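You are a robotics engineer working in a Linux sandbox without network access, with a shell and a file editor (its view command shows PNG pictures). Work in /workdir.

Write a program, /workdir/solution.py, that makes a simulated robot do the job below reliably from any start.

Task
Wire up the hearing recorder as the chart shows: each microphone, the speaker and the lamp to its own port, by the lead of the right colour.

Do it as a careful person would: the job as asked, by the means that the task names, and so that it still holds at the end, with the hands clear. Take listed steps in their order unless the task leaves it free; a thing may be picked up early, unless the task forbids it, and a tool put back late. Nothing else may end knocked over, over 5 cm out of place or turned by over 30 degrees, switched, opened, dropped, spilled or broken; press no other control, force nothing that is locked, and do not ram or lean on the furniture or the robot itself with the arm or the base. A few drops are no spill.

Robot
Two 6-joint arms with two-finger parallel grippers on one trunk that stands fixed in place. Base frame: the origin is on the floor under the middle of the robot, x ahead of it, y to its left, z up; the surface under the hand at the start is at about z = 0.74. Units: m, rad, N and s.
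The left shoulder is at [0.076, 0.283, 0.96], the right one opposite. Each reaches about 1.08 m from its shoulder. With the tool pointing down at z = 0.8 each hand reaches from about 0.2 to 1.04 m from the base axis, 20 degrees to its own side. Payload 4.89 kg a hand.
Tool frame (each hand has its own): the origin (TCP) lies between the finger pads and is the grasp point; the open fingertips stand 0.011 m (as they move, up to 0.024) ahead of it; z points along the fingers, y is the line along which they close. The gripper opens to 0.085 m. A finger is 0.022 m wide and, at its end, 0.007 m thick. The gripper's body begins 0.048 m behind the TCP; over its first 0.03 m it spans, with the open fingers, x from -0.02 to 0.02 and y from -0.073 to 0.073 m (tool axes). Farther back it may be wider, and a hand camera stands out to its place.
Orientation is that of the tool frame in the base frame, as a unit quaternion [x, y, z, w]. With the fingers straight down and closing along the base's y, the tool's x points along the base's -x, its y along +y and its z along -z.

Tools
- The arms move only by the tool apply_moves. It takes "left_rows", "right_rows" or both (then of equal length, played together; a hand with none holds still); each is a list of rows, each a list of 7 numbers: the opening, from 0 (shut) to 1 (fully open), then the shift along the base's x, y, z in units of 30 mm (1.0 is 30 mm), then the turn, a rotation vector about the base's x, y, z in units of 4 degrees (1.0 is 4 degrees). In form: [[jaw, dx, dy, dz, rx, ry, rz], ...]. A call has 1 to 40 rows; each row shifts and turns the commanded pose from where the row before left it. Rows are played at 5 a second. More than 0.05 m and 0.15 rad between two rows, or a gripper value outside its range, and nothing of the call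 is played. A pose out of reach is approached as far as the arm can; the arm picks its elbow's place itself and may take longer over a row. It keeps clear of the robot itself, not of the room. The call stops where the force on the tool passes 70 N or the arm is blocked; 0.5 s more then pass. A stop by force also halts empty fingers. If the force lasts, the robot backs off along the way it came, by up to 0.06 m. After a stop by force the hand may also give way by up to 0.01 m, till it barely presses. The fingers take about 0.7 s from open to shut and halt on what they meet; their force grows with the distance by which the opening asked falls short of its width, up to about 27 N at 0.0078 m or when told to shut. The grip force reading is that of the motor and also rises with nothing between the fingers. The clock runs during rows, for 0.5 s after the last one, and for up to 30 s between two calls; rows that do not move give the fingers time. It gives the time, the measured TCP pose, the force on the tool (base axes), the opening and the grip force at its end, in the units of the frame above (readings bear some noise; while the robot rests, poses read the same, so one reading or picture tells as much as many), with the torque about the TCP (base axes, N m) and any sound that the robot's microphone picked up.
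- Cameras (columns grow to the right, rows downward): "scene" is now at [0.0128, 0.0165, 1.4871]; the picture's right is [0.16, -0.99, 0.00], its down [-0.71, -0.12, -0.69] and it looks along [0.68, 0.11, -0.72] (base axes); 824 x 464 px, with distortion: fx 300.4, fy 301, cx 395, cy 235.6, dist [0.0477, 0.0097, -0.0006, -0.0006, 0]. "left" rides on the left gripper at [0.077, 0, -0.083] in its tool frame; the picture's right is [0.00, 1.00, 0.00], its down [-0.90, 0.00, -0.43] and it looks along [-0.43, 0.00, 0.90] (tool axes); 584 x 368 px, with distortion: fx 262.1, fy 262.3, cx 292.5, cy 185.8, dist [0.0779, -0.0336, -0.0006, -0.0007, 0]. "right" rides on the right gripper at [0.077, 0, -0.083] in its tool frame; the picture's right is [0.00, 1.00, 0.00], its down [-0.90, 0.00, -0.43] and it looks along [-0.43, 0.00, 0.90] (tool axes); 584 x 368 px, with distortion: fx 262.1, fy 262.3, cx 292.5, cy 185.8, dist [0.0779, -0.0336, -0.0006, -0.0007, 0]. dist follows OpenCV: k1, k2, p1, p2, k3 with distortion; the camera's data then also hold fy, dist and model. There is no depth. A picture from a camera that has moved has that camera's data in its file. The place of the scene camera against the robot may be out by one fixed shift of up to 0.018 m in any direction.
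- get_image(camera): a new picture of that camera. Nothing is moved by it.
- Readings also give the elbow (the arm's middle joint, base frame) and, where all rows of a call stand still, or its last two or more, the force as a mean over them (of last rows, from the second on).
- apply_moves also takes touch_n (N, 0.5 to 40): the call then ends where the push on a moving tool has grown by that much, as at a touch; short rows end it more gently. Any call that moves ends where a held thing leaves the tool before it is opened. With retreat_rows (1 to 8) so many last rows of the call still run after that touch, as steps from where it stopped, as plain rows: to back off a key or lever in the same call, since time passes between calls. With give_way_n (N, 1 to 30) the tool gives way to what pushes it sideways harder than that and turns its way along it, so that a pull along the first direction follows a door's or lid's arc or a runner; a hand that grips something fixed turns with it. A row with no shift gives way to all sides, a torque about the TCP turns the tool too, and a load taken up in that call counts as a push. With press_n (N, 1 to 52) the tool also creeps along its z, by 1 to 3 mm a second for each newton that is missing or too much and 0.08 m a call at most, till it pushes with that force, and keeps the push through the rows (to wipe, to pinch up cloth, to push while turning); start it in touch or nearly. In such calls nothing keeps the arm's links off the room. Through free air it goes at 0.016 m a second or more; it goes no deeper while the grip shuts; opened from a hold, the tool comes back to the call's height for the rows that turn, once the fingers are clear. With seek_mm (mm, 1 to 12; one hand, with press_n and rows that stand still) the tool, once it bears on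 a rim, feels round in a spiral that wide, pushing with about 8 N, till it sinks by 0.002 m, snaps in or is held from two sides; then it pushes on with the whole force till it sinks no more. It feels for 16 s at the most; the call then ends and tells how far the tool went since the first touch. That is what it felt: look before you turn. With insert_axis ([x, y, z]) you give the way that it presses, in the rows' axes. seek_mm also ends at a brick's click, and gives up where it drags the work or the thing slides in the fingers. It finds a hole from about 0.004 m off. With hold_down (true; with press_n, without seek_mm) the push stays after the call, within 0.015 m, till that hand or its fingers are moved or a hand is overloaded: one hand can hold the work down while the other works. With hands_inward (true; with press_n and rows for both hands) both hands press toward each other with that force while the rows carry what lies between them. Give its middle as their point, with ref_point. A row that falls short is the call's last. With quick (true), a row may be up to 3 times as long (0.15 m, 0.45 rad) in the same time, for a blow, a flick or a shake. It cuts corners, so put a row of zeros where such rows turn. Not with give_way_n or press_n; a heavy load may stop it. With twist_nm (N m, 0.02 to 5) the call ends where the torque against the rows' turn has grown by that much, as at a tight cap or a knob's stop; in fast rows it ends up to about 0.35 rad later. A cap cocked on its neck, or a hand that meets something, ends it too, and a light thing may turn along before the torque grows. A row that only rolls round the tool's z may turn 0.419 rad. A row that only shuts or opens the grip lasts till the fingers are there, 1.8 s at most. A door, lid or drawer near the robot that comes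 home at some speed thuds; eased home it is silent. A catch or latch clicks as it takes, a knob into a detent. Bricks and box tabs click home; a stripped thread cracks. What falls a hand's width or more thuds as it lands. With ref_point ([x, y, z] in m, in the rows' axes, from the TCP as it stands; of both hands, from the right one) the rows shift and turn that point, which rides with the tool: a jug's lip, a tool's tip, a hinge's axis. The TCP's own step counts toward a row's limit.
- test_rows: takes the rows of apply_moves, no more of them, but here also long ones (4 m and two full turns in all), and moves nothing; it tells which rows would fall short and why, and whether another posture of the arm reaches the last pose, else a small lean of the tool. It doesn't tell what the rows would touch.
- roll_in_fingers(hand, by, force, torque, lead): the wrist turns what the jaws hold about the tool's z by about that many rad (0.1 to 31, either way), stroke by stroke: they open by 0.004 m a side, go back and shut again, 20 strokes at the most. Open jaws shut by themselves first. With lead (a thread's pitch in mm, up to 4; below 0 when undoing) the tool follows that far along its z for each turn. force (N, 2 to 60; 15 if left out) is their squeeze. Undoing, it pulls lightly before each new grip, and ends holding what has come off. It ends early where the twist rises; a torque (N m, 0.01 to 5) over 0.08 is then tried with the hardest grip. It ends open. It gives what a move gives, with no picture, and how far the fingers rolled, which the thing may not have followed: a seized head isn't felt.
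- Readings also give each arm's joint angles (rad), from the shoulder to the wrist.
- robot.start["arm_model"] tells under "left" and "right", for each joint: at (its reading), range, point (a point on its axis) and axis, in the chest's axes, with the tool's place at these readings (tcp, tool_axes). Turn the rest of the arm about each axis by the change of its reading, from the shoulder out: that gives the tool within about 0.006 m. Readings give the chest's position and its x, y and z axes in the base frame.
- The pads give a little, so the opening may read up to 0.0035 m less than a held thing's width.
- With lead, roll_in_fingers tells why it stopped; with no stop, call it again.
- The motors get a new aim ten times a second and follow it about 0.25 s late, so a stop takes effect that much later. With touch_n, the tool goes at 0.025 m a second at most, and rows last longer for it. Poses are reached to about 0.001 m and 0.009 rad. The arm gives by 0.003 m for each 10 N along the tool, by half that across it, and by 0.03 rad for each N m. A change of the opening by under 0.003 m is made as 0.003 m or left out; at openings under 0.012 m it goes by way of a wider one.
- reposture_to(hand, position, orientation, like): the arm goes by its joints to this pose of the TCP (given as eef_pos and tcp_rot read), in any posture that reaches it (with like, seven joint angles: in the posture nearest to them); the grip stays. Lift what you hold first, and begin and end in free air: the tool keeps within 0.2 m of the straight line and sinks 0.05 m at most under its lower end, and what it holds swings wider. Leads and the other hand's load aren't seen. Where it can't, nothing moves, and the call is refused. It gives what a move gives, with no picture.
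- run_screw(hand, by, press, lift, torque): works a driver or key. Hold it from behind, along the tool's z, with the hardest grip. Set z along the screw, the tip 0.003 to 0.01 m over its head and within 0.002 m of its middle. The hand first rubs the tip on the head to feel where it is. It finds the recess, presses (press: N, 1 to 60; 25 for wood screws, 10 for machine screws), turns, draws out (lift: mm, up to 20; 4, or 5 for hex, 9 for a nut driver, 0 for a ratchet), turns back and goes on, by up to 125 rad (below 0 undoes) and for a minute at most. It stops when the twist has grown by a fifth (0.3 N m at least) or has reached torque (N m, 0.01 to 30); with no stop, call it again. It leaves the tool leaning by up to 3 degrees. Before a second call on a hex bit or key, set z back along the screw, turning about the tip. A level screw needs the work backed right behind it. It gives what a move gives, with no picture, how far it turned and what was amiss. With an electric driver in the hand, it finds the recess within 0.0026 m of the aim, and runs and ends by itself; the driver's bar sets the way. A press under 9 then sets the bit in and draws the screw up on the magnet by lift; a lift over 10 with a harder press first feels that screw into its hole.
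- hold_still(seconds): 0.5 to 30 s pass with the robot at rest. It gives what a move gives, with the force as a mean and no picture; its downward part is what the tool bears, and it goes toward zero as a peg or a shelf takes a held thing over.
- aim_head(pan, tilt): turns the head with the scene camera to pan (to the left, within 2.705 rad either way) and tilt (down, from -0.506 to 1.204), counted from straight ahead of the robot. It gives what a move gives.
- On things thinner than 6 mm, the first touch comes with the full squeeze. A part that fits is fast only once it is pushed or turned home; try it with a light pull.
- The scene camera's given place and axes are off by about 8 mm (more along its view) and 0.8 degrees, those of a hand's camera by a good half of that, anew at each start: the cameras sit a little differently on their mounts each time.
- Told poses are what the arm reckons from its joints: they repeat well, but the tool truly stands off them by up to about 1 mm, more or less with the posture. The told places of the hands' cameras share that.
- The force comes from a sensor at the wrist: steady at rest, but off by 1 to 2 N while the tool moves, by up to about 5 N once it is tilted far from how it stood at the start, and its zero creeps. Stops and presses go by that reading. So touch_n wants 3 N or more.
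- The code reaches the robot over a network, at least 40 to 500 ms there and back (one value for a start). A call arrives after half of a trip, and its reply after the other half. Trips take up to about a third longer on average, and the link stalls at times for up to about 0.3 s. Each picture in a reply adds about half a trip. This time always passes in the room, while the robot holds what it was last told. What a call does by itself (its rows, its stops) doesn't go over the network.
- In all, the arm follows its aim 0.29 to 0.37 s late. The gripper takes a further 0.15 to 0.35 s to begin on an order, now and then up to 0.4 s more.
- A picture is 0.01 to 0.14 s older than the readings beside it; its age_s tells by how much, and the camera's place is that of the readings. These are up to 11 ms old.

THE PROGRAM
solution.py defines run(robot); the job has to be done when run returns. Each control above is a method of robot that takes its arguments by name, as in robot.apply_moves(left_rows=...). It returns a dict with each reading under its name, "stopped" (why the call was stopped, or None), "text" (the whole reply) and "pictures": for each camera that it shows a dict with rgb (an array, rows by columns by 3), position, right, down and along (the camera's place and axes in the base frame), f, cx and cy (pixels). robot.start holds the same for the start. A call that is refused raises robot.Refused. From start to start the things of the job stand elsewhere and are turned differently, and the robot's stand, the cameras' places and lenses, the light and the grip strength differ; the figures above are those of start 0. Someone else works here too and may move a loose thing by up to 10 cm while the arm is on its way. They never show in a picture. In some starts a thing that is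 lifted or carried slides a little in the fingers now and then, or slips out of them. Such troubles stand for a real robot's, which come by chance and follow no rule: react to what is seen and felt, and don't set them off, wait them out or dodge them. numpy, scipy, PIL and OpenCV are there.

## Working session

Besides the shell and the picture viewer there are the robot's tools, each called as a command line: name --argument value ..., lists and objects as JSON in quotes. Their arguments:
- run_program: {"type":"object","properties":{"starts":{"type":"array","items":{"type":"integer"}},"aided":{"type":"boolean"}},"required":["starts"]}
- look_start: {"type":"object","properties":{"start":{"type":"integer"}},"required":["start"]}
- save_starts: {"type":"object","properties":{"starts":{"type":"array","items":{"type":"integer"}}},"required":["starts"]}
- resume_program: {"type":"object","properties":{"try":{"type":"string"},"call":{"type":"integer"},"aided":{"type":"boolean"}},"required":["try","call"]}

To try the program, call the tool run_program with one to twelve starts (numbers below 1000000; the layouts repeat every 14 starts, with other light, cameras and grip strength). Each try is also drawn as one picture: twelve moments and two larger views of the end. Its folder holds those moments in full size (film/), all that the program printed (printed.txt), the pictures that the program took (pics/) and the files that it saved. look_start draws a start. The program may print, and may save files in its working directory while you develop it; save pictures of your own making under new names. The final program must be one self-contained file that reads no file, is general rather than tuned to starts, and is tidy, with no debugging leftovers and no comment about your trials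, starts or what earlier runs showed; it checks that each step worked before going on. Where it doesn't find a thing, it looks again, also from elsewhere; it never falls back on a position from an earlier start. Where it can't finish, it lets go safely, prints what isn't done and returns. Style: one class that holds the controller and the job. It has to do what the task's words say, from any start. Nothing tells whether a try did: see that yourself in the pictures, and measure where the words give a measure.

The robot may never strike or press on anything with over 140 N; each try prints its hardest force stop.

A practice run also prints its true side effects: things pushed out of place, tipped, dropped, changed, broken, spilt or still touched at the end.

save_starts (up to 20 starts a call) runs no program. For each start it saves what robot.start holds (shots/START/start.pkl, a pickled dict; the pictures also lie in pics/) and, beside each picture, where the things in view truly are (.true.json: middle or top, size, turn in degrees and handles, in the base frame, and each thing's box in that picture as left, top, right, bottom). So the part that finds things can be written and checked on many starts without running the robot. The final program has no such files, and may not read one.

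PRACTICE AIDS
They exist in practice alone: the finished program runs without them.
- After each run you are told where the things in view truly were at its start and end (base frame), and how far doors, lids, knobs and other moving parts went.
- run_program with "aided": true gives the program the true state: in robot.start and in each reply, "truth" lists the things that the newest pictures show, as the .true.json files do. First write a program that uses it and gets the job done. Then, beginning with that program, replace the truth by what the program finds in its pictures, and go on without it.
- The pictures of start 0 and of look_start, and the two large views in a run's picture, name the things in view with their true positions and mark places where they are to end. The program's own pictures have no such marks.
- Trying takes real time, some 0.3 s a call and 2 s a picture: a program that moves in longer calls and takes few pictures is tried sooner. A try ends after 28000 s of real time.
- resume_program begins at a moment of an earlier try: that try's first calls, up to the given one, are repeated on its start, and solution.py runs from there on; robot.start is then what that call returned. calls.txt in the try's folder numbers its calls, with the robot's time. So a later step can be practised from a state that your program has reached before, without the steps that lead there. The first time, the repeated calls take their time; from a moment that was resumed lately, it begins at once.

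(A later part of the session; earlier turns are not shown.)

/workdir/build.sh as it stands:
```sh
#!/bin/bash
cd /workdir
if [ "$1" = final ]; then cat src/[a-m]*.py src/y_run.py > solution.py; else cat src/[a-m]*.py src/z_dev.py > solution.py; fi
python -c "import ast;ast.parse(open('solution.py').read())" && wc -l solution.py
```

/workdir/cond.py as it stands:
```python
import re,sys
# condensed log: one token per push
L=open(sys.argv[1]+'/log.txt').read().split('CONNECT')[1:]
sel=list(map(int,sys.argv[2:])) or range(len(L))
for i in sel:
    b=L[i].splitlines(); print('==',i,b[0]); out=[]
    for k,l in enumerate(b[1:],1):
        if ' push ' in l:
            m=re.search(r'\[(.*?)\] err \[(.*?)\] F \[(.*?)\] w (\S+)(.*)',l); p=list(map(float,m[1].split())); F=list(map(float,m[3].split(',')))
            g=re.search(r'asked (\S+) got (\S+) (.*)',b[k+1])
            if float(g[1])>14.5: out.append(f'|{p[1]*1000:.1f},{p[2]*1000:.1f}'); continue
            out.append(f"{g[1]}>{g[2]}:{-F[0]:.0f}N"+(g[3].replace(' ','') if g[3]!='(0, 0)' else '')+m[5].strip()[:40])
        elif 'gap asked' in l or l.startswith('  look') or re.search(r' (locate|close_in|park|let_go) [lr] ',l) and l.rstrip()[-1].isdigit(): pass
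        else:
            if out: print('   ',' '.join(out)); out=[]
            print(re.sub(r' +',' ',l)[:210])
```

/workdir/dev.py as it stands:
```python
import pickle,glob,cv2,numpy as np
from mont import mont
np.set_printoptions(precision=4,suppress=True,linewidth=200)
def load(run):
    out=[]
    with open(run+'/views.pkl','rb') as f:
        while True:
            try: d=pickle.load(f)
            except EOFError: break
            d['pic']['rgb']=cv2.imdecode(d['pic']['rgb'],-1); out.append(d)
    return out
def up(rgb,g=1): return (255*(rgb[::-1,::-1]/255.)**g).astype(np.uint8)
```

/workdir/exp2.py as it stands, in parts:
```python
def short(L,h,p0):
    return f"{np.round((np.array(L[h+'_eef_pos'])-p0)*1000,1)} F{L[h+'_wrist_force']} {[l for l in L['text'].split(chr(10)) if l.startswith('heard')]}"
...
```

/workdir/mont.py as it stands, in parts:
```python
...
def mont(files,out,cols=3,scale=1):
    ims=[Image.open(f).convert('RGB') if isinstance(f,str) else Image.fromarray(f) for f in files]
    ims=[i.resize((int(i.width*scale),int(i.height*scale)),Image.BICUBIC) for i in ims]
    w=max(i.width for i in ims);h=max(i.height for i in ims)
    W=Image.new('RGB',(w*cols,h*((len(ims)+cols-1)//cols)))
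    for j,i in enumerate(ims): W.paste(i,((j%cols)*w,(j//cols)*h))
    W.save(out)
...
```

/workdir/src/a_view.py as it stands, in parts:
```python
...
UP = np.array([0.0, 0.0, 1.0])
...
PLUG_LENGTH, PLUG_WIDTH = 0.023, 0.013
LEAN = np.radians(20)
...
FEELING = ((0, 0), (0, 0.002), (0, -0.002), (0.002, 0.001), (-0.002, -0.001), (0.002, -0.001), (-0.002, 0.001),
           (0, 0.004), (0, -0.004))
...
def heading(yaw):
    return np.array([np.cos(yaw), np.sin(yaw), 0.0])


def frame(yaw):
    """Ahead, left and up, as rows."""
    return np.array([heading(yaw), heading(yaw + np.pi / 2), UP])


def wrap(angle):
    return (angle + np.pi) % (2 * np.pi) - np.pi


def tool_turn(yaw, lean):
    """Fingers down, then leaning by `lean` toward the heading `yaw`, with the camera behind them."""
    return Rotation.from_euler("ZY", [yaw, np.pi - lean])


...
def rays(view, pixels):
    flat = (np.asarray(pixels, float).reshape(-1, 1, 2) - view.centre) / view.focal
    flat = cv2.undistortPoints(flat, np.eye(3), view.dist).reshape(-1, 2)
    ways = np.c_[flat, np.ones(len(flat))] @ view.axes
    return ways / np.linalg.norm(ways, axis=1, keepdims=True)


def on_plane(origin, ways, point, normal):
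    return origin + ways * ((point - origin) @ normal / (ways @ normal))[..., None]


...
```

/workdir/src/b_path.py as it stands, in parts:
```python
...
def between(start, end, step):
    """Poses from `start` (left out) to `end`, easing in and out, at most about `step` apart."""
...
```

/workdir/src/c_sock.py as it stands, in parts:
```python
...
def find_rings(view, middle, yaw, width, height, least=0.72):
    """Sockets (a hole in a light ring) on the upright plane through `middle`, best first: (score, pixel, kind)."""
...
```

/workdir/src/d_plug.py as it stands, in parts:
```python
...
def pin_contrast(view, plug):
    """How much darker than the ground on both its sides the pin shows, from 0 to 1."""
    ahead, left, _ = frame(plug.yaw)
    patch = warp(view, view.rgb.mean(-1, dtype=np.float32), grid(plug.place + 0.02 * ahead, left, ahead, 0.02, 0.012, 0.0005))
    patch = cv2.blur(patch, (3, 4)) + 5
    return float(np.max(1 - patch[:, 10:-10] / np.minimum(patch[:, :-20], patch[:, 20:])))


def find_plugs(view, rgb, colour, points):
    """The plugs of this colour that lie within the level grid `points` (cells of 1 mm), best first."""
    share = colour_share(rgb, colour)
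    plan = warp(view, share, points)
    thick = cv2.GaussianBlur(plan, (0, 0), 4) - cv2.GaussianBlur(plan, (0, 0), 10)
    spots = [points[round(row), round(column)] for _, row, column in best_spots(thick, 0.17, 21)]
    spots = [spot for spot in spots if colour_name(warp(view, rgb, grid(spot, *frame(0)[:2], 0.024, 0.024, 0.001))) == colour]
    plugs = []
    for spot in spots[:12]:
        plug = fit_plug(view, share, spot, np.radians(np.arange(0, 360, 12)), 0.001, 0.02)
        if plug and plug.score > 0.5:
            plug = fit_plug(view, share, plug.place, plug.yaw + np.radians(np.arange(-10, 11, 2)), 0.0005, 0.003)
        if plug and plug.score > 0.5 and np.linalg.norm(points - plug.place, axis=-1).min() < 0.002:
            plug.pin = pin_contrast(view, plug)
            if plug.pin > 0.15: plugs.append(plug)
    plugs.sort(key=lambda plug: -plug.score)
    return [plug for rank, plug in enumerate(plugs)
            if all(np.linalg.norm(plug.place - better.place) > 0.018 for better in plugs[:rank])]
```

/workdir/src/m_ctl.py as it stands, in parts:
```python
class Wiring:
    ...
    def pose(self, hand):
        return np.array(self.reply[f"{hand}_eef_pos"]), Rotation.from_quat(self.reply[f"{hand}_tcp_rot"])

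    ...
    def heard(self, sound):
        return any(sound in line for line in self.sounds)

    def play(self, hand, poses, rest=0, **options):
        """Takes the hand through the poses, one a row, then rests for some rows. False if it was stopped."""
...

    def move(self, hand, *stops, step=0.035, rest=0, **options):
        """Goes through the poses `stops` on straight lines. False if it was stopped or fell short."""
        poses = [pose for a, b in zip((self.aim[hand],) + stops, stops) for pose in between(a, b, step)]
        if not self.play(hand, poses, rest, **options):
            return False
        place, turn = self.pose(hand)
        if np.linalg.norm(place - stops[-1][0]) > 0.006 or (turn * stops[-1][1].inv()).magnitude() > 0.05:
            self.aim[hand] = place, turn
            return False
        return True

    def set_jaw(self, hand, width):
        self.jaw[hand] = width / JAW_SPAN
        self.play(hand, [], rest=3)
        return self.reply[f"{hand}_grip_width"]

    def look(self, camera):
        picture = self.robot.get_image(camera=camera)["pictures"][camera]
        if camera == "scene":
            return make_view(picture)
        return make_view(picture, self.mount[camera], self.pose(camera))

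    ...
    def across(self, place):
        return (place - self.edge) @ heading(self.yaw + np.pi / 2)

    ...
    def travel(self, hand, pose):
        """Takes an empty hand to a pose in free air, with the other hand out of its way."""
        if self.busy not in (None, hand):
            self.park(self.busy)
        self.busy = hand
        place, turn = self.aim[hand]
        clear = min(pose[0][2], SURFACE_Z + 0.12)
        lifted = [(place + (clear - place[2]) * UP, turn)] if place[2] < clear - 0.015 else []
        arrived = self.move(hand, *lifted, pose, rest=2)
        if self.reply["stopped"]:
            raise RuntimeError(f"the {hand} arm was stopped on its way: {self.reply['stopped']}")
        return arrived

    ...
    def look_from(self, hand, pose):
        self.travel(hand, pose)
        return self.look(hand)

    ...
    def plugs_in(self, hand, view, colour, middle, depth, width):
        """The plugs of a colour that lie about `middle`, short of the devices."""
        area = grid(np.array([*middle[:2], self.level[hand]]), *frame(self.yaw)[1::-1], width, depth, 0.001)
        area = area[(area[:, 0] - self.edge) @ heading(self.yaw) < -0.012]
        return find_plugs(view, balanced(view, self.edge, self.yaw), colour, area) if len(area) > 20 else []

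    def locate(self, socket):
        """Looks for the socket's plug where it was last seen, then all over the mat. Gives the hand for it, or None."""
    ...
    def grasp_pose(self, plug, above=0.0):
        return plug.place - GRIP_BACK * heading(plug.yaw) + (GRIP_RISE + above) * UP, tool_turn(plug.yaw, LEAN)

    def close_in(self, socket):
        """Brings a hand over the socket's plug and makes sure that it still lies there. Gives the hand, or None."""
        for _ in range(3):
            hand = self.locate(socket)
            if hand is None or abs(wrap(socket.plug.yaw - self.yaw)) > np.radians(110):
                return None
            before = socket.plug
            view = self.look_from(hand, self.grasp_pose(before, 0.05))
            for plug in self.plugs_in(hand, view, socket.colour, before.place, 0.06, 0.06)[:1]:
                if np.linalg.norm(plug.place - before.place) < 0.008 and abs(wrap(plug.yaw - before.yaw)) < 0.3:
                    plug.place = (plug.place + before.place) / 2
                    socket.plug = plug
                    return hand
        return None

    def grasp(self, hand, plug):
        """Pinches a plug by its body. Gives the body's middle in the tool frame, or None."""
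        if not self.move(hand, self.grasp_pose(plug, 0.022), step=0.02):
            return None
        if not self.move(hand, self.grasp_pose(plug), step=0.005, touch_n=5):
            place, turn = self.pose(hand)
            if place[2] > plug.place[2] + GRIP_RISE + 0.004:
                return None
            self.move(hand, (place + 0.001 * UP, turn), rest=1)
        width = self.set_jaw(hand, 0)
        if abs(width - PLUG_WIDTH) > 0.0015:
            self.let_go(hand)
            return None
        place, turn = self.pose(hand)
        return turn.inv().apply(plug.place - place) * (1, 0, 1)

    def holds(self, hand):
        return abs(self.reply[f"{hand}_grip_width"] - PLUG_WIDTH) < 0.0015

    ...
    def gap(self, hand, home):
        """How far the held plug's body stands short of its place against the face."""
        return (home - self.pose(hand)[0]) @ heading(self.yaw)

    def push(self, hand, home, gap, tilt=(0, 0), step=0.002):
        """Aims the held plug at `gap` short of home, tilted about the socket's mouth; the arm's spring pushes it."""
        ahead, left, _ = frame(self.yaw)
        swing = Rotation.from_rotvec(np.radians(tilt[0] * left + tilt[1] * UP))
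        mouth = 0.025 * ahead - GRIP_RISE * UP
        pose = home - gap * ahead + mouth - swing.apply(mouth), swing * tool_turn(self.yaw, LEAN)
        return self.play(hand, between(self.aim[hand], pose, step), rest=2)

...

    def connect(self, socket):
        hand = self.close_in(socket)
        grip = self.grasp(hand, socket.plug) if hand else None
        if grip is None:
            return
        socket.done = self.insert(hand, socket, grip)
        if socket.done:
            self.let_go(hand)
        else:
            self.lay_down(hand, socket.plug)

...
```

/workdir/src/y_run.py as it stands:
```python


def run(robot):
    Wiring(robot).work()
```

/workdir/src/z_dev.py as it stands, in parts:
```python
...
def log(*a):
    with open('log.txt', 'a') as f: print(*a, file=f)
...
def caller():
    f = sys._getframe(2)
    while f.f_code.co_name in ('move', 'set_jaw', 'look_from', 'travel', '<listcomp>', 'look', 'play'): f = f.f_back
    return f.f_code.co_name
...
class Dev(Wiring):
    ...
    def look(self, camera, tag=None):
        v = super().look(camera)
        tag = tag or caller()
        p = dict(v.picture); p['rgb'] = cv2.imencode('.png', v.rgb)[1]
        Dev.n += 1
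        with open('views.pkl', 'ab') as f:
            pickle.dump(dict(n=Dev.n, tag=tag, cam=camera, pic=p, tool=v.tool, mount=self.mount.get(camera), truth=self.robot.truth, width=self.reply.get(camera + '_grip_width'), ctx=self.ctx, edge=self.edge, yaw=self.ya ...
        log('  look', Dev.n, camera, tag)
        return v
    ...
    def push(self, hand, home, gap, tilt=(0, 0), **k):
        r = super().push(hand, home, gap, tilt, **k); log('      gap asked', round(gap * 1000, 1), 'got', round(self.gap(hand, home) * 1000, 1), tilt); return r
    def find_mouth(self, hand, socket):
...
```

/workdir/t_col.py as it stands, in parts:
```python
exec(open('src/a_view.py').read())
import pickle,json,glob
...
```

```bash
cd /workdir && cat src/e_chart.py mont.py && python cond.py runs/013_start0 0 1 2 3 4 5 | cut -c1-420 | head -120; ls runs runs/013_start0 | head -40
```

```text
# The chart and the labels

def runs(flags, gap=0):
    """(start, stop) of each run of true values; runs up to `gap` apart count as one."""
    marked = np.flatnonzero(flags)
    return [(run[0], run[-1] + 1) for run in np.split(marked, 1 + np.flatnonzero(np.diff(marked) > gap + 1)) if len(run)]


def word_print(patch, gap):
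    """The light word in the middle of a dark patch, cut to its outline and scaled to a fixed size, or None."""
    ground, ink = np.percentile(patch, [20, 98])
    if ink < 1.12 * ground + 5:
        return None
    patch = (patch - ground) / (ink - ground)
    middle = patch.shape[1] // 2
    lines = runs((patch[:, middle // 2:-middle // 2] > 0.5).mean(1) > 0.08)
    top, bottom = max(lines, key=np.diff, default=(0, 0))
    words = [(a, b) for a, b in runs((patch[top:bottom] > 0.5).sum(0) > 2, gap) if a < middle < b]
    if not words:
        return None
    word = cv2.resize(np.float32(patch[top:bottom, slice(*words[0])]), (72, 16), interpolation=cv2.INTER_AREA)
    word = cv2.GaussianBlur(word, (0, 0), 0.9)
    word = word - cv2.GaussianBlur(word, (0, 0), 5)
    return ((word - word.mean()) / np.linalg.norm(word - word.mean())).ravel()


def read_label(view, socket, yaw):
    """The print of the word over a socket, or None."""
    points = grid(socket + 0.0165 * UP, heading(yaw - np.pi / 2), -UP, 0.062, 0.0125, 0.0002)
    patch = warp(view, view.rgb.mean(-1, dtype=np.float32) + 1, points)
    return word_print(patch, 26) if patch.min() >= 1 else None


def find_sheet(view, edge, yaw):
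    """The white sheet that stands behind the devices: its corners (clockwise from top left) on an upright plane."""
    step = 0.001
    points = grid(edge + 0.2 * heading(yaw) + 0.06 * UP, heading(yaw - np.pi / 2), -UP, 0.9, 0.5, step)
    white = warp(view, view.rgb.min(-1), points)
    white = cv2.morphologyEx(np.uint8(white > 0.7 * np.percentile(white[white > 0], 97)), cv2.MORPH_OPEN, np.ones((3, 3)))
    outlines = cv2.findContours(white, cv2.RETR_EXTERNAL, cv2.CHAIN_APPROX_NONE)[0]
    outline = max(outlines, key=cv2.contourArea, default=None)
    if outline is None or cv2.contourArea(outline) < 8000:
        return None
    hull = cv2.approxPolyDP(cv2.convexHull(outline, clockwise=False), 1.5, True)[:, 0]
    spans = np.roll(hull, -1, 0) - hull
    sides = []
    for way in ((0, -1), (1, 0), (0, 1), (-1, 0)):
        first = np.argmax(spans @ way * (spans @ way > 0.8 * np.linalg.norm(spans, axis=1)))
        sides.append(np.cross([*hull[first], 1.0], [*(hull[first] + spans[first]), 1.0]))
    corners = np.cross(sides, np.roll(sides, -1, 0))
    if not corners[:, 2].all():
        return None
    return points[0, 0] + step * (corners[:, :2] / corners[:, 2:]) @ [heading(yaw - np.pi / 2), -UP]


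def flatten_sheet(view, corners, width=720, height=720):
    """The sheet seen square on, scaled so that its paper is white (255)."""
    square = np.float32([(0, 0), (width, 0), (width, height), (0, height)])
    plane = np.array([corners[1] - corners[0], corners[3] - corners[0]])
    onto = cv2.getPerspectiveTransform(square, np.float32((corners - corners[0]) @ np.linalg.pinv(plane)))
    cells = cv2.perspectiveTransform(np.float32(np.dstack(np.meshgrid(range(width), range(height)))), onto)
    sheet = warp(view, view.rgb.astype(np.float32), corners[0] + cells @ plane)
    return 255 * sheet / np.percentile(sheet.reshape(-1, 3), 75, axis=0)


def read_chart(sheet):
    """The chart's rows, each a lead drawn between two boxed words: (print, print, hue or None for white)."""
    grey = sheet.mean(-1)
    boxed = cv2.morphologyEx(np.uint8((grey < 215) & (vividness(sheet) < 0.25)), cv2.MORPH_OPEN, np.ones((3, 3)))
    boxed[:, :6] = boxed[:, -6:] = 0
    columns = runs(boxed[len(grey) // 6:-len(grey) // 5].mean(0) > 0.4, 20)
    columns = [(a, b) for a, b in columns if b - a > 80]
    if len(columns) != 2:
        return []
    (left, inner), (outer, right) = columns
    shade = ndimage.gaussian_filter1d(np.percentile(grey[:, left + 5:inner - 5], 12, axis=1), 1.5)
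    ink = np.percentile(shade, 25)
    rows = []
    for top, bottom in runs((shade < ink + 0.17 * (255 - ink)) & (boxed[:, left:inner].mean(1) > 0.2)):
        if 45 < bottom - top < 130 and boxed[top:bottom, outer:right].mean() > 0.35:
            words = [word_print(grey[top + 3:bottom - 3, a + 5:b - 5], 60) for a, b in columns]
            if all(word is not None for word in words):
                rows.append((*words, lit_hue(sheet[top:bottom, inner + 5:outer - 5])))
    return rows


def name_colours(hues):
    """A different lead colour for each hue of the chart; None if they don't fit."""
    gaps = np.array([[hue_gap(hue, name) if hue is not None and name in HUES else 90 * (name in HUES or hue is not None)
                      for name in COLOURS] for hue in hues])
    rows, picks = linear_sum_assignment(gaps ** 2)
    return [COLOURS[pick] for pick in picks] if len(rows) == len(hues) and gaps[rows, picks].max() < 35 else None


def match_words(likeness):
    """For each word of the chart (rows, two for each lead) its socket (columns), and by how much that reading leads."""
    words, sockets = linear_sum_assignment(-likeness)
    total = likeness[words, sockets].sum()
    lead = likeness[words, sockets].min() - 0.55
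    for word, socket in zip(words, sockets):
        barred = likeness.copy()
        barred[[word, word ^ 1], socket] = -1
        lead = min(lead, total - barred[linear_sum_assignment(-barred)].sum())
    return sockets, lead
import sys,numpy as np
from PIL import Image
def mont(files,out,cols=3,scale=1):
    ims=[Image.open(f).convert('RGB') if isinstance(f,str) else Image.fromarray(f) for f in files]
    ims=[i.resize((int(i.width*scale),int(i.height*scale)),Image.BICUBIC) for i in ims]
    w=max(i.width for i in ims);h=max(i.height for i in ims)
    W=Image.new('RGB',(w*cols,h*((len(ims)+cols-1)//cols)))
    for j,i in enumerate(ims): W.paste(i,((j%cols)*w,(j//cols)*h))
    W.save(out)
if __name__=='__main__': mont(sys.argv[4:],sys.argv[1],int(sys.argv[2]),float(sys.argv[3]))
== 0  green [0.8304 0.0944 0.7763]
 PLUGS green ['(0.7746 0.1041 0.7567 yaw 0 s 0.87)', '(0.7749 0.1763 0.7567 yaw 2 s 0.85)'] [([0.777, 0.104, 0.756], -90.0), ([0.777, 0.176, 0.756], -90.0)]
 PLUGS green ['(0.7746 0.1044 0.7567 yaw 0 s 0.92)'] [([0.777, 0.104, 0.756], -90.0), ([0.777, 0.176, 0.756], -90.0)]
 103.7 grasp l [0.7661 0.104 0.7997] err [-0. -0.3 0.3] F [-1.2, 0.4, 0.2] w 0.0256 
 105.7 grasp l [0.7663 0.104 0.7775] err [ 0.2 -0.3 0.1] F [-0.6, 0.5, 0.2] w 0.0256 
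 107.5 grasp l [0.7662 0.104 0.7774] err [ 0.1 -0.3 0. ] F [-0.7, 0.4, 0.2] w 0.0127 
 109.9 insert l [0.7849 0.0943 0.7963] err [ 0.4 -0.1 -0.7] F [-1.1, 0.5, 0.0] w 0.0127 
 MOUTH [ 0. -0.2 0. ]
    |94.2,796.4 7.0>8.1:4N 3.1>5.6:9N 0.6>3.3:9N -1.7>1.0:10N['heard: snap'] -4.0>0.5:14N -0.5>0.6:5N
RESULT green [0.8304 0.0944 0.7763] True 131
== 1  green [0.8312 0.337  0.7757]
 PLUGS green ['(0.7755 0.1763 0.7567 yaw 0 s 0.88)'] [([0.821, 0.094, 0.776], -90.0), ([0.778, 0.176, 0.756], -90.0)]
 PLUGS green ['(0.7751 0.1764 0.7567 yaw 0 s 0.91)'] [([0.821, 0.094, 0.776], -90.0), ([0.778, 0.176, 0.756], -90.0)]
 133.4 grasp l [0.7667 0.1762 0.7993] err [-0.1 -0.2 -0.1] F [-0.7, 0.1, 0.3] w 0.0249 
 135.4 grasp l [0.7667 0.1759 0.777 ] err [-0.1 -0.5 -0.4] F [-1.0, 0.2, 0.0] w 0.0249 
 137.4 grasp l [0.7667 0.1759 0.7771] err [-0.1 -0.5 -0.3] F [-0.9, 0.3, 0.4] w 0.0127 
 141.8 insert l [0.7847 0.3369 0.7957] err [-0.4 -0.1 -0.4] F [-1.0, 0.6, 0.2] w 0.0127 
 MOUTH [0. 0. 0.]
    |336.8,795.4 7.0>10.1:10N |336.9,795.9 |336.8,798.2 7.0>9.9:10N |336.6,797.7 |336.8,793.8 7.0>14.6:24N |336.7,793.9 |338.7,796.9 7.0>9.9:10N |338.4,797.3 |334.6,795.1 7.0>14.4:24N |334.5,795.0 |339.1,794.9 7.0>10.2:9N |338.4,794.8 |334.8,796.6 7.0>14.1:24N |334.5,796.5 |336.6,799.5 7.0>13.8:24N |336.8,799.8 |336.6,792.3 7.0>14.0:20N |336.9,792.3 |336.5,796.0
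 205.2 lay_down l [0.7659 0.1758 0.8219] err [-0.9 -0.6 -0.5] F [-0.4, 0.3, -0.3] w 0.0127 
 208.3 lay_down l [0.7661 0.1757 0.7792] err [-0.7 -0.7 -0.2] F [-0.8, 0.3, 0.2] w 0.0127 
RESULT green [0.8312 0.337 0.7757] False 304
== 2  green [0.8312 0.337  0.7757]
 PLUGS green ['(0.7753 0.1757 0.7567 yaw 0 s 0.88)'] [([0.821, 0.094, 0.776], -90.0), ([0.777, 0.176, 0.756], -89.0)]
 PLUGS green ['(0.7752 0.1757 0.7567 yaw 0 s 0.91)'] [([0.821, 0.094, 0.776], -90.0), ([0.777, 0.176, 0.756], -89.0)]
 218.3 grasp l [0.7659 0.1755 0.7997] err [-0.8 -0.2 0.3] F [-0.6, 0.5, 0.1] w 0.0249 
 220.3 grasp l [0.7658 0.1755 0.7771] err [-0.9 -0.2 -0.3] F [-0.7, 0.2, 0.1] w 0.0249 
 222.3 grasp l [0.7658 0.1755 0.777 ] err [-0.9 -0.2 -0.4] F [-0.5, 0.1, 0.3] w 0.0127 
 226.7 insert l [0.784 0.3368 0.7958] err [-0.2 -0.2 -0.2] F [-0.9, 0.5, 0.1] w 0.0127 
 MOUTH [0. 0. 0.]
    |336.9,795.4 7.0>9.8:9N |336.3,796.3 |336.4,797.5 7.0>9.9:8N |336.7,797.9 |336.8,793.5 7.0>14.0:21N |337.0,793.6 |338.3,797.2 7.0>10.2:8N |338.4,796.3 |334.7,794.7 7.0>13.8:21N |334.5,794.3 |338.1,794.4 7.0>13.5:21N |338.5,794.4 |334.7,796.9 7.0>13.4:21N |334.7,796.6 |336.2,799.6 7.0>13.3:21N |336.6,800.0 |336.4,791.4 7.0>13.4:21N |337.0,791.8 |336.6,795.8
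 289.9 lay_down l [0.7659 0.1751 0.8221] err [-0.8 -0.6 -0.3] F [-0.7, 0.4, -0.2] w 0.0127 
 293.1 lay_down l [0.7656 0.1753 0.7795] err [-1.1 -0.4 0.1] F [-0.6, 0.2, 0.0] w 0.0127 
RESULT green [0.8312 0.337 0.7757] False 482
== 3  red [0.831  0.1702 0.7759]
 PLUGS red ['(0.7761 0.2342 0.7567 yaw 0 s 0.92)', '(0.7760 0.3059 0.7567 yaw 0 s 0.91)', '(0.7290 0.2342 0.7567 yaw 0 s 0.56)'] [([0.778, 0.234, 0.756], -90.0), ([0.778, 0.306, 0.756], -90.0)]
 PLUGS red ['(0.7753 0.2346 0.7567 yaw 0 s 0.89)'] [([0.778, 0.234, 0.756], -90.0), ([0.778, 0.306, 0.756], -90.0)]
 303.7 grasp l [0.7664 0.2342 0.7992] err [-0.8 -0.2 -0.2] F [-0.5, 0.2, 0.3] w 0.0249 
 305.7 grasp l [0.7662 0.2339 0.7769] err [-1. -0.5 -0.5] F [-0.3, 0.1, 0.2] w 0.0249 
 307.7 grasp l [0.7662 0.2339 0.7769] err [-1. -0.5 -0.5] F [-0.2, 0.0, 0.2] w 0.0127 
 310.9 insert l [0.7832 0.1695 0.7956] err [-0.8 -0.7 -0.5] F [-0.8, -0.1, 0.3] w 0.0127 
 MOUTH [ 0. -0.4 0. ]
    |169.1,795.7 7.0>9.2:3N 4.2>6.3:4N 1.3>4.1:7N -0.9>2.2:9N -2.8>0.4:9N['heard: snap'] -4.6>-0.7:11N -1.7>-0.7:2N
RESULT red [0.831 0.1702 0.7759] True 533
== 4  yellow [0.8303 0.0566 0.7763]
 PLUGS yellow ['(0.7744 0.0459 0.7567 yaw 0 s 0.92)', '(0.7758 -0.0261 0.7567 yaw -2 s 0.91)', '(0.7247 0.0463 0.7567 yaw 0 s 0.53)'] [([0.778, 0.046, 0.756], -90.0), ([0.778, -0.026, 0.756], -90.0)]
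 PLUGS yellow ['(0.7753 0.0461 0.7567 yaw -2 s 0.89)'] [([0.778, 0.046, 0.756], -90.0), ([0.778, -0.026, 0.756], -90.0)]
 336.3 grasp l [0.765 0.0459 0.7989] err [-1.4 -0.4 -0.5] F [-0.5, 0.3, 0.1] w 0.0249 
 338.3 grasp l [0.7651 0.0456 0.7769] err [-1.3 -0.7 -0.5] F [-0.4, 0.3, 0.0] w 0.0249 
 340.3 grasp l [0.7651 0.0457 0.777 ] err [-1.3 -0.6 -0.4] F [-0.5, 0.4, 0.2] w 0.0131 
 342.7 insert l [0.7823 0.0563 0.796 ] err [-0.8 -0.3 -0.7] F [-0.5, 0.1, 0.5] w 0.0127 
 MOUTH [ 0. -0.6 0. ]
    |55.1,796.0 7.0>9.6:5N |55.5,796.0 |55.3,797.9 7.0>9.1:5N 4.1>7.2:6N 2.2>5.8:7N 0.8>5.3:9N 0.3>3.9:11N(3,0) -1.1>3.8:14N(3,0) -4.2>3.6:23N(3,0) -7.4>3.1:32N(3,0) -1.9>1.6:2N(-3,0) -3.4>1.6:9N(-3,0) -6.4>1.1:17N(-3,0)['heard: snap'] -3.9>1.1:9N(-3,0) 0.1>1.7:-3N(-3,0)
RESULT yellow [0.8303 0.0566 0.7763] True 629
== 5  blue [0.8309 0.1324 0.7759]
 PLUGS blue ['(0.7760 0.3642 0.7567 yaw 0 s 0.94)', '(0.7763 0.4360 0.7567 yaw 0 s 0.89)'] [([0.778, 0.364, 0.756], -90.0), ([0.778, 0.436, 0.756], -90.0)]
 PLUGS blue ['(0.7758 0.3642 0.7567 yaw 0 s 0.91)'] [([0.778, 0.364, 0.756], -90.0), ([0.778, 0.436, 0.756], -90.0)]
 386.4 grasp l [0.7655 0.3642 0.7989] err [-1.9 -0. -0.5] F [-0.4, 0.3, 0.2] w 0.0249 
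 388.4 grasp l [0.7656 0.3643 0.777 ] err [-1.8 0.1 -0.4] F [-0.6, 0.1, -0.2] w 0.0249 
 390.4 grasp l [0.7656 0.3642 0.777 ] err [-1.8 -0. -0.4] F [-0.6, 0.2, 0.0] w 0.0127 
 395.8 insert l [0.7814 0.1325 0.796 ] err [-1.7 0.1 -0.3] F [-0.6, 0.3, -0.1] w 0.0127 
 MOUTH [ 0. -0.4 0. ]
    |131.6,795.6 7.0>9.5:3N |131.7,796.1 |131.7,798.4 7.0>9.3:3N 4.3>7.9:7N 2.9>6.3:6N 1.3>5.2:8N 0.2>4.4:10N -0.6>3.1:12N(3,0) -1.9>3.0:14N(3,0) -5.0>2.5:22N(3,0) -8.5>1.6:30N(3,0) -3.4>0.4:4N(-3,0)['heard: snap'] -4.6>0.4:6N(-3,0) -0.6>1.3:-2N(-3,0)
RESULT blue [0.8309 0.1324 0.7759] True 730
runs:
002_start0
003_start0
004_start0
005_start0
006_start0
007_start0
010_start0
011_start0
012_start14
012_start16
012_start17
012_start19
012_start35
012_start41
012_start50
012_start52
012_start54
012_start57
013_start0

runs/013_start0:
calls.txt
film
film.png
log.txt
pics
printed.txt
solution.py
views.pkl
```

```bash
cd /workdir && rm -f v/a.png && python -c "
from dev import *
V=load('runs/013_start0')
print([(v['n'],v['tag'][:6]) for v in V if v['n']>18 and v['n']<70])
sel=[v for v in V if v['n'] in (22,23,24,52,53,54)]
mont([up(v['pic']['rgb']) for v in sel],'v/a.png',3,1)
"; cat runs/013_start0/calls.txt | head -5; grep -n "push" runs/013_start0/log.txt | head -20
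```

```text
[(19, 'read_w'), (20, 'locate'), (21, 'close_'), (22, 'find_m'), (23, 'locate'), (24, 'close_'), (25, 'find_m'), (26, 'locate'), (27, 'close_'), (28, 'find_m'), (29, 'locate'), (30, 'close_'), (31, 'find_m'), (32, 'locate'), (33, 'close_'), (34, 'find_m'), (35, 'locate'), (36, 'close_'), (37, 'find_m'), (38, 'locate'), (39, 'close_'), (40, 'find_m'), (41, 'locate'), (42, 'close_'), (43, 'find_m'), (44, 'locate'), (45, 'close_'), (46, 'find_m'), (47, 'locate'), (48, 'close_'), (49, 'find_m'), (50, 'locate'), (51, 'close_'), (52, 'locate'), (53, 'close_'), (54, 'locate'), (55, 'close_'), (56, 'locate'), (57, 'close_'), (58, 'locate'), (59, 'close_'), (60, 'locate'), (61, 'close_'), (62, 'locate'), (63, 'close_'), (64, 'find_m'), (65, 'locate'), (66, 'close_'), (67, 'find_m'), (68, 'locate'), (69, 'close_')]
1 2.4 s apply_moves
2 5.3 s apply_moves
3 8.3 s apply_moves
4 8.5 s get_image
5 11.5 s apply_moves
71:    111.9 push l [0.7915 0.0942 0.7964] err [-0.  -0.1 -0.6] F [-0.8, 0.1, 0.0] w 0.0127  
73:    114.7 push l [0.8024 0.0942 0.7971] err [-1.1 -0.1  0.1] F [-4.2, 1.7, 0.0] w 0.0127  
75:    116.5 push l [0.8049 0.0942 0.7972] err [-2.5 -0.1  0.2] F [-9.2, 2.0, 0.7] w 0.0127  
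77:    118.2 push l [0.8072 0.0943 0.7972] err [-2.7  0.   0.2] F [-8.9, 2.3, 0.4] w 0.0127  
79:    119.8 push l [0.8095 0.0942 0.7971] err [-2.7 -0.1  0.1] F [-9.5, 2.3, 1.0] w 0.0127  ['heard: snap']
81:    121.4 push l [0.81   0.0941 0.7971] err [-4.5 -0.2  0.1] F [-14.2, 2.8, 2.1] w 0.0127  
83:    123.2 push l [0.8099 0.0942 0.797 ] err [-1.1 -0.1 -0. ] F [-5.1, 0.9, 0.1] w 0.0127  
101:    143.8 push l [0.7912 0.3368 0.7954] err [-0.9 -0.2 -0.7] F [-0.8, 0.5, 0.0] w 0.0127  
103:    146.6 push l [0.801  0.3373 0.7964] err [-3.1  0.3  0.3] F [-9.8, 1.8, 2.2] w 0.0127  
105:    148.6 push l [0.7919 0.3369 0.7959] err [-0.2 -0.1 -0.2] F [-0.8, 0.4, -0.2] w 0.0127  
107:    150.0 push l [0.7917 0.3368 0.7982] err [-0.4 -0.2  0.1] F [-0.8, 0.2, -0.1] w 0.0127  
109:    152.8 push l [0.8012 0.3372 0.7968] err [-2.9  0.2 -1.3] F [-10.0, 2.0, -1.0] w 0.0127  
111:    154.8 push l [0.7913 0.3366 0.7977] err [-0.8 -0.4 -0.4] F [-0.5, 0.5, 0.0] w 0.0127  
113:    156.5 push l [0.7912 0.3368 0.7938] err [-0.9 -0.2 -0.3] F [-0.8, 0.3, -0.1] w 0.0127  
115:    159.3 push l [0.7965 0.3369 0.7941] err [-7.6 -0.1 -0. ] F [-23.7, 0.8, 3.7] w 0.0127  
117:    161.3 push l [0.7917 0.3367 0.7939] err [-0.4 -0.3 -0.2] F [-0.5, 0.6, 0.0] w 0.0127  
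119:    162.8 push l [0.7914 0.3387 0.7969] err [-0.7 -0.3 -0.2] F [-1.0, 0.3, -0.3] w 0.0127  
121:    165.6 push l [0.8012 0.3377 0.7967] err [-2.9 -1.3 -0.4] F [-10.2, -3.3, 0.8] w 0.0127  
123:    167.6 push l [0.7916 0.3384 0.7973] err [-0.5 -0.6  0.2] F [-0.4, 0.5, -0.3] w 0.0127  
125:    169.2 push l [0.7913 0.3346 0.7951] err [-0.8 -0.4 -0. ] F [-0.4, 0.4, -0.3] w 0.0127  
```

View /workdir/start0/pics/000_scene.png

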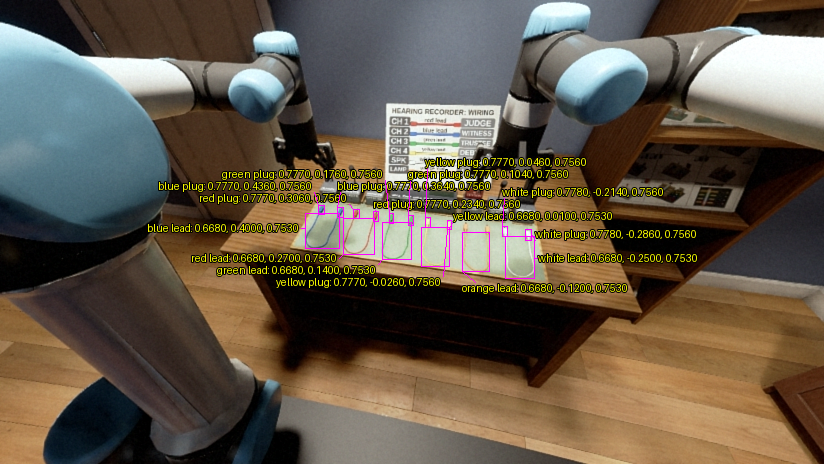

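View /workdir/v/a.png

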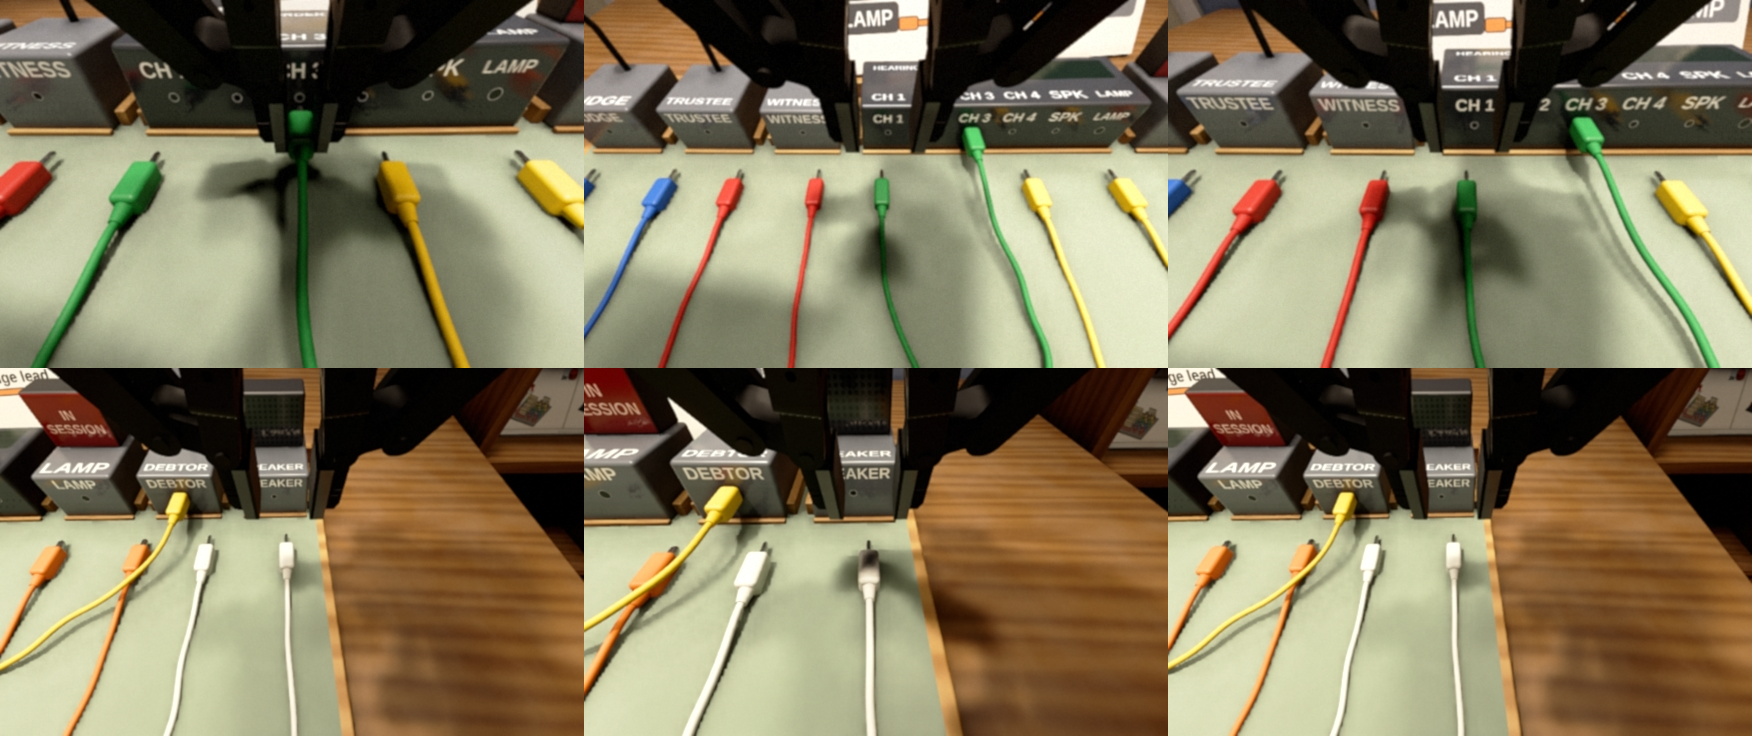

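```bash
cd /workdir && python cond.py runs/013_start0 | grep -E "^==|RESULT|>" | cut -c1-700 | sed -n 19,60p
```

```text
== 6  blue [0.8312 0.2501 0.7758]
    |250.0,795.3 7.0>9.3:2N 4.3>7.2:4N 2.2>5.1:5N 0.1>4.0:8N -1.0>3.3:10N -4.7>0.5:13N -7.5>-2.1:13N['heard: snap'] -7.1>-2.1:13N -3.1>-1.9:-2N
RESULT blue [0.8312 0.2501 0.7758] True 805
== 7  red [0.8311 0.4251 0.7759]
    |424.8,795.1 7.0>9.9:2N |424.8,795.1 |425.0,797.1 7.0>9.7:2N |424.6,797.3 |424.4,793.1 7.0>12.2:10N |424.6,793.6 |426.4,796.2 7.0>9.8:3N |426.5,796.7 |422.6,793.9 7.0>12.2:11N |422.7,794.2 |426.7,794.0 7.0>12.3:11N |426.8,794.3 |423.1,796.2 7.0>12.0:10N |422.7,795.8 |424.5,799.4 7.0>12.1:12N |424.5,799.3 |424.5,791.3 7.0>12.0:11N |425.0,791.2 |424.9,795.5
RESULT red [0.8311 0.4251 0.7759] False 987
== 8  red [0.8311 0.4251 0.7759]
    |424.9,795.4 7.0>11.2:6N |425.2,795.8 |425.0,797.3 7.0>9.9:2N |425.1,797.1 |425.1,793.2 7.0>12.3:10N |425.2,793.5 |427.2,796.3 7.0>10.0:3N |426.3,796.4 |422.6,794.2 7.0>12.3:10N |423.1,794.4 |426.7,794.0 7.0>12.2:11N |427.0,794.8 |423.2,796.8 7.0>9.7:2N |422.7,796.2 |425.2,799.0 7.0>12.2:10N |425.3,799.2 |425.3,791.9 7.0>12.1:11N |424.8,791.6 |424.5,795.3
RESULT red [0.8311 0.4251 0.7759] False 1164
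== 9  yellow [ 0.8312 -0.1873  0.7752]
    |-188.4,796.6 7.0>9.5:7N |-188.3,796.6 |-188.1,798.6 7.0>10.0:6N |-188.3,798.4 |-188.4,794.6 7.0>9.0:7N 4.0>6.3:7N 1.3>5.6:11N 0.6>3.9:14N(3,0) -1.1>3.7:21N(3,0) -4.3>2.1:24N(3,0) -5.9>1.1:24N(3,0) -9.9>-6.1:16N(3,0) -17.1>-12.6:19N(3,0)['heard: snap'] -17.6>-12.7:19N(3,0) -13.7>-12.6:7N(3,0)
RESULT yellow [ 0.8312 -0.1873 0.7752] True 1281
== 10  white [ 0.8313 -0.2753  0.7753]
RESULT white [ 0.8313 -0.2753 0.7753] False 1296
== 11  white [ 0.8313 -0.2753  0.7753]
RESULT white [ 0.8313 -0.2753 0.7753] False 1310
== 12  orange [ 0.831  -0.0203  0.7755]
    |-20.9,796.6 3.0>2.9:-0N -2.1>-1.7:2N -6.7>-4.4:9N -9.4>-5.2:13N -13.2>-9.7:12N['heard: snap'] -14.7>-10.2:13N -11.2>-10.1:4N
RESULT orange [ 0.831 -0.0203 0.7755] True 1373
== 13  orange [ 0.8315 -0.1003  0.7752]
    |-101.6,796.4 3.0>2.8:-0N -2.2>-1.7:0N -6.7>-4.9:4N -9.9>-7.1:9N -15.1>-11.3:11N['heard: snap'] -16.3>-11.4:16N -12.4>-11.3:4N
RESULT orange [ 0.8315 -0.1003 0.7752] True 1434
== 14  white [0.8309 0.0186 0.776 ]
RESULT white [0.8309 0.0186 0.776 ] False 1448
== 15  white [0.8309 0.0186 0.776 ]
RESULT white [0.8309 0.0186 0.776 ] False 1463
== 16  red [0.8311 0.4251 0.7759]
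    |424.4,795.9 7.0>9.4:0N 4.4>7.5:3N 2.5>6.2:5N 1.2>5.7:6N 0.7>2.6:5N(3,0) -2.4>1.8:11N(3,0) -6.2>0.1:18N(3,0) -7.9>-0.6:21N(3,0) -11.6>-4.9:19N(3,0) -15.9>-9.9:16N(3,0) |422.7,796.0 |422.7,796.3 7.0>12.6:13N |423.2,796.3 |423.2,796.0 7.0>13.3:15N |423.6,795.8 |423.9,796.0 7.0>13.5:16N |424.0,795.9 |423.1,795.8 7.0>13.4:16N |422.0,795.9 |422.9,796.1 7.0>13.6:16N |423.8,795.8 |423.5,796.0 7.0>13.3:15N |422.4,796.1 |422.8,796.4 7.0>13.7:14N |423.3,798.0 |423.5,795.9 7.0>13.6:18N |423.6,795.6 |423.0,795.7
RESULT red [0.8311 0.4251 0.7759] False 1677
== 17  red [0.8311 0.4251 0.7759]
RESULT red [0.8311 0.4251 0.7759] False 1703
== 18  green [0.8312 0.337  0.7757]
RESULT green [0.8312 0.337 0.7757] False 1729
== 19  green [0.8312 0.337  0.7757]
RESULT green [0.8312 0.337 0.7757] False 1751
== 20  white [ 0.8313 -0.2753  0.7753]
RESULT white [ 0.8313 -0.2753 0.7753] False 1769
== 21  white [ 0.8313 -0.2753  0.7753]
RESULT white [ 0.8313 -0.2753 0.7753] False 1783
== 22  white [0.8309 0.0186 0.776 ]
RESULT white [0.8309 0.0186 0.776 ] False 1798
== 23  white [0.8309 0.0186 0.776 ]
```

```bash
cd /workdir && cp -r src src_v1 && python - <<'EOF'
import re
s=open('src/m_ctl.py').read()
old=s[s.index("    def move(self"):s.index("    def set_jaw(self")]
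new='''    def move(self, hand, *stops, step=0.035, **options):
        """Goes through the poses `stops` on straight lines and comes to rest. False if it was stopped or fell short."""
        poses = [pose for a, b in zip((self.aim[hand],) + stops, stops) for pose in between(a, b, step)]
        if not self.play(hand, poses, 2, **options):
            return False
        place, turn = self.aim[hand] = self.pose(hand)
        return np.linalg.norm(place - stops[-1][0]) < 0.006 and (turn * stops[-1][1].inv()).magnitude() < 0.05

'''
s=s.replace(old,new)
s=s.replace("self.move(hand, *lifted, pose, rest=2)","self.move(hand, *lifted, pose)")
s=s.replace("self.move(hand, (place + 0.001 * UP, turn), rest=1)","self.move(hand, (place + 0.001 * UP, turn))")
old=s[s.index("    def close_in(self"):s.index("    def grasp(self")]
new='''    def close_in(self, socket):
        """Brings a hand over the socket's plug once two looks agree on its place. Gives the hand, or None."""
        earlier = None
        for _ in range(3):
            hand = self.locate(socket)
            if hand is None or abs(wrap(socket.plug.yaw - self.yaw)) > np.radians(110):
                return None
            plug = socket.plug
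            view = self.look_from(hand, self.grasp_pose(plug, 0.05))
            for other in self.plugs_in(hand, view, socket.colour, plug.place, 0.06, 0.06)[:1] + [earlier]:
                if other and np.linalg.norm(other.place - plug.place) < 0.004 and abs(wrap(other.yaw - plug.yaw)) < 0.3:
                    plug.place, plug.yaw = (plug.place + other.place) / 2, plug.yaw + wrap(other.yaw - plug.yaw) / 2
                    return hand
            earlier = plug
        return None

'''
s=s.replace(old,new)
old=s[s.index("    def push(self"):s.index("    def connect(self")]
new='''    def push(self, hand, place):
        """Aims the held plug at a place in or at the socket; the arm's spring pushes it."""
        return self.play(hand, between(self.aim[hand], (place, self.aim[hand][1]), 0.003), 2) and self.holds(hand)

    def feed(self, hand, home, pin):
        """Feeds the plug forward in short pushes, each centred on where the socket has led it. True once it snaps in."""
        ahead = heading(self.yaw)
        self.sounds.clear()
        going = self.push(hand, home - (pin - 0.003) * ahead)
        for lead in PUSH_LEADS:
            gain = lead
            while going and gain > 0.0006 and self.gap(hand, home) > -0.005 and not self.heard("snap"):
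                before = self.gap(hand, home)
                going = self.push(hand, self.pose(hand)[0] + lead * ahead)
                gain = before - self.gap(hand, home)
            going = going and self.gap(hand, home) < pin - 0.0035
        return self.heard("snap")

    def find_mouth(self, hand, socket):
        """The socket's place, set right by a look past the held plug in case the board has slid."""
        place = socket.seen.get(hand, socket.place)
        view = self.look(hand)
        for _, pixel, _ in find_rings(view, place, self.yaw, 0.026, 0.024)[:1]:
            seen = on_plane(view.position, rays(view, pixel)[0], place, UP)
            if np.linalg.norm(seen - place) > 0.0025:
                return seen
        return place

    def insert(self, hand, socket, grip):
        """Carries the held plug to its socket and plugs it in. False if it didn't snap home."""
        ahead, left, _ = frame(self.yaw)
        turn = tool_turn(self.yaw, LEAN)
        to_hand = -PLUG_LENGTH / 2 * ahead - turn.apply(grip)
        lifted = self.aim[hand][0] + 0.045 * UP
        aside = 0.018 * np.sign(self.across(lifted) - self.across(socket.place)) * left
        outlook = socket.place + to_hand - 0.036 * ahead + aside + 0.035 * UP
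        if not self.move(hand, (lifted, self.aim[hand][1]), (outlook, turn), step=0.02) or not self.holds(hand):
            return False
        home = self.find_mouth(hand, socket) + to_hand
        self.move(hand, (home - 0.03 * ahead + 0.01 * UP, turn), (home - (socket.pin + 0.008) * ahead, turn), step=0.012)
        for aside, up in FEELING:
            entry = home + aside * left + up * UP
            self.move(hand, (entry - (socket.pin + 0.003) * ahead, turn), step=0.004)
            if self.feed(hand, entry, socket.pin):
                self.push(hand, self.pose(hand)[0] + PUSH_LEADS[0] * ahead)
                self.push(hand, self.pose(hand)[0])
                return True
            entered = self.gap(hand, entry) < socket.pin - 0.0035
            self.move(hand, (self.pose(hand)[0] - (socket.pin + 0.008 - self.gap(hand, entry)) * ahead, turn), step=0.003)
            if entered or not self.holds(hand):
                break
        return False

'''
s=s.replace(old,new)
open('src/m_ctl.py','w').write(s)
s=open('src/a_view.py').read()
s=re.sub(r"ROCKING = .*\n","PUSH_LEADS = (0.0045, 0.006, 0.008)\n",s)
open('src/a_view.py','w').write(s)
s=open('src/d_plug.py').read()
s=s.replace("""            plug.pin = pin_contrast(view, plug)
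            if plug.pin > 0.15: plugs.append(plug)
    plugs.sort(key=lambda plug: -plug.score)
""","""            plugs.append(plug)
    plugs = sorted((plug for plug in plugs if pin_contrast(view, plug) > 0.15), key=lambda plug: -plug.score)
""")
open('src/d_plug.py','w').write(s)
s=open('src/z_dev.py').read()
old=s[s.index("    def push(self"):s.index("    def connect(self")]
new='''    def feed(self, hand, home, pin):
        self.home = home; log('  FEED', home, pin)
        return super().feed(hand, home, pin)
    def push(self, hand, place):
        r = super().push(hand, place); log('      gap asked', round((self.home - place) @ heading(self.yaw) * 1000, 1), 'got', round(self.gap(hand, self.home) * 1000, 1), 'T', self.reply[hand + '_torque']); return r
    def find_mouth(self, hand, socket):
        p = super().find_mouth(hand, socket); q = socket.seen.get(hand, socket.place); v = self.last
        log('  MOUTH', np.round(1000 * (p - q), 1), [(round(float(s), 2), np.round(1000 * (on_plane(v.position, rays(v, px)[0], q, UP) - q), 1)[:2].tolist()) for s, px, _ in find_rings(v, q, self.yaw, 0.026, 0.024)]); return p
'''
s=s.replace(old,new).replace("        tag = tag or caller()\n","        tag = tag or caller(); self.last = v\n")
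s=s.replace("ctx=self.ctx,","ctx=self.ctx, socks=[(s.place, s.seen, s.done) for s in self.sockets],")
open('src/z_dev.py','w').write(s)
EOF
cat > cond.py <<'EOF'
import re,sys
# condensed log: one token per push.  usage: cond.py run [-v] [indices]
args=[a for a in sys.argv[2:] if a!='-v']; verbose='-v' in sys.argv
T=open(sys.argv[1]+'/log.txt').read(); L=T.split('CONNECT')[1:]
print([l[:200] for l in T.splitlines() if l.startswith('FRAME')])
for i in list(map(int,args)) or range(len(L)):
    b=L[i].splitlines(); out=[f'{i}:'+re.sub(r' +',' ',b[0])]; p0=None
    for k,l in enumerate(b[1:],1):
        if ' push ' in l:
            m=re.search(r'\[(.*?)\] err \[(.*?)\] F \[(.*?)\] w (\S+)(.*)',l); p=list(map(float,m[1].split())); F=list(map(float,m[3].split(',')))
            g=re.search(r'asked (\S+) got (\S+) (.*)',b[k+1])
            out.append(f"{g[2]}:{-F[0]:.0f}N"+(f"({(p[1]-p0[1])*1000:.1f},{(p[2]-p0[2])*1000:.1f})" if verbose else '')+m[5].strip()[:40].replace("['heard: ","!").replace("']",""))
            last=f"d({(p[1]-p0[1])*1000:.1f},{(p[2]-p0[2])*1000:.1f})"
        elif l.startswith('  FEED'): p0=list(map(float,re.search(r'\[(.*?)\]',l)[1].split())); out.append('|')
        elif l.startswith('  MOUTH'): out.append('M'+l[l.index(']')+1:].replace(' ',''))
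        elif l.startswith('RESULT'): out+= [last if p0 else '']+l.split()[-2:]
        elif 'gap asked' in l or l.startswith('  look') or re.search(r' (locate|close_in|park|let_go|insert|grasp) [lr] ',l) and l.rstrip()[-1].isdigit(): pass
        elif verbose or not l.startswith('  PLUGS'): out.append('\n     '+re.sub(r' +',' ',l)[:210]+'\n    ')
    print(*out)
EOF
./build.sh
```

```text
990 solution.py
```

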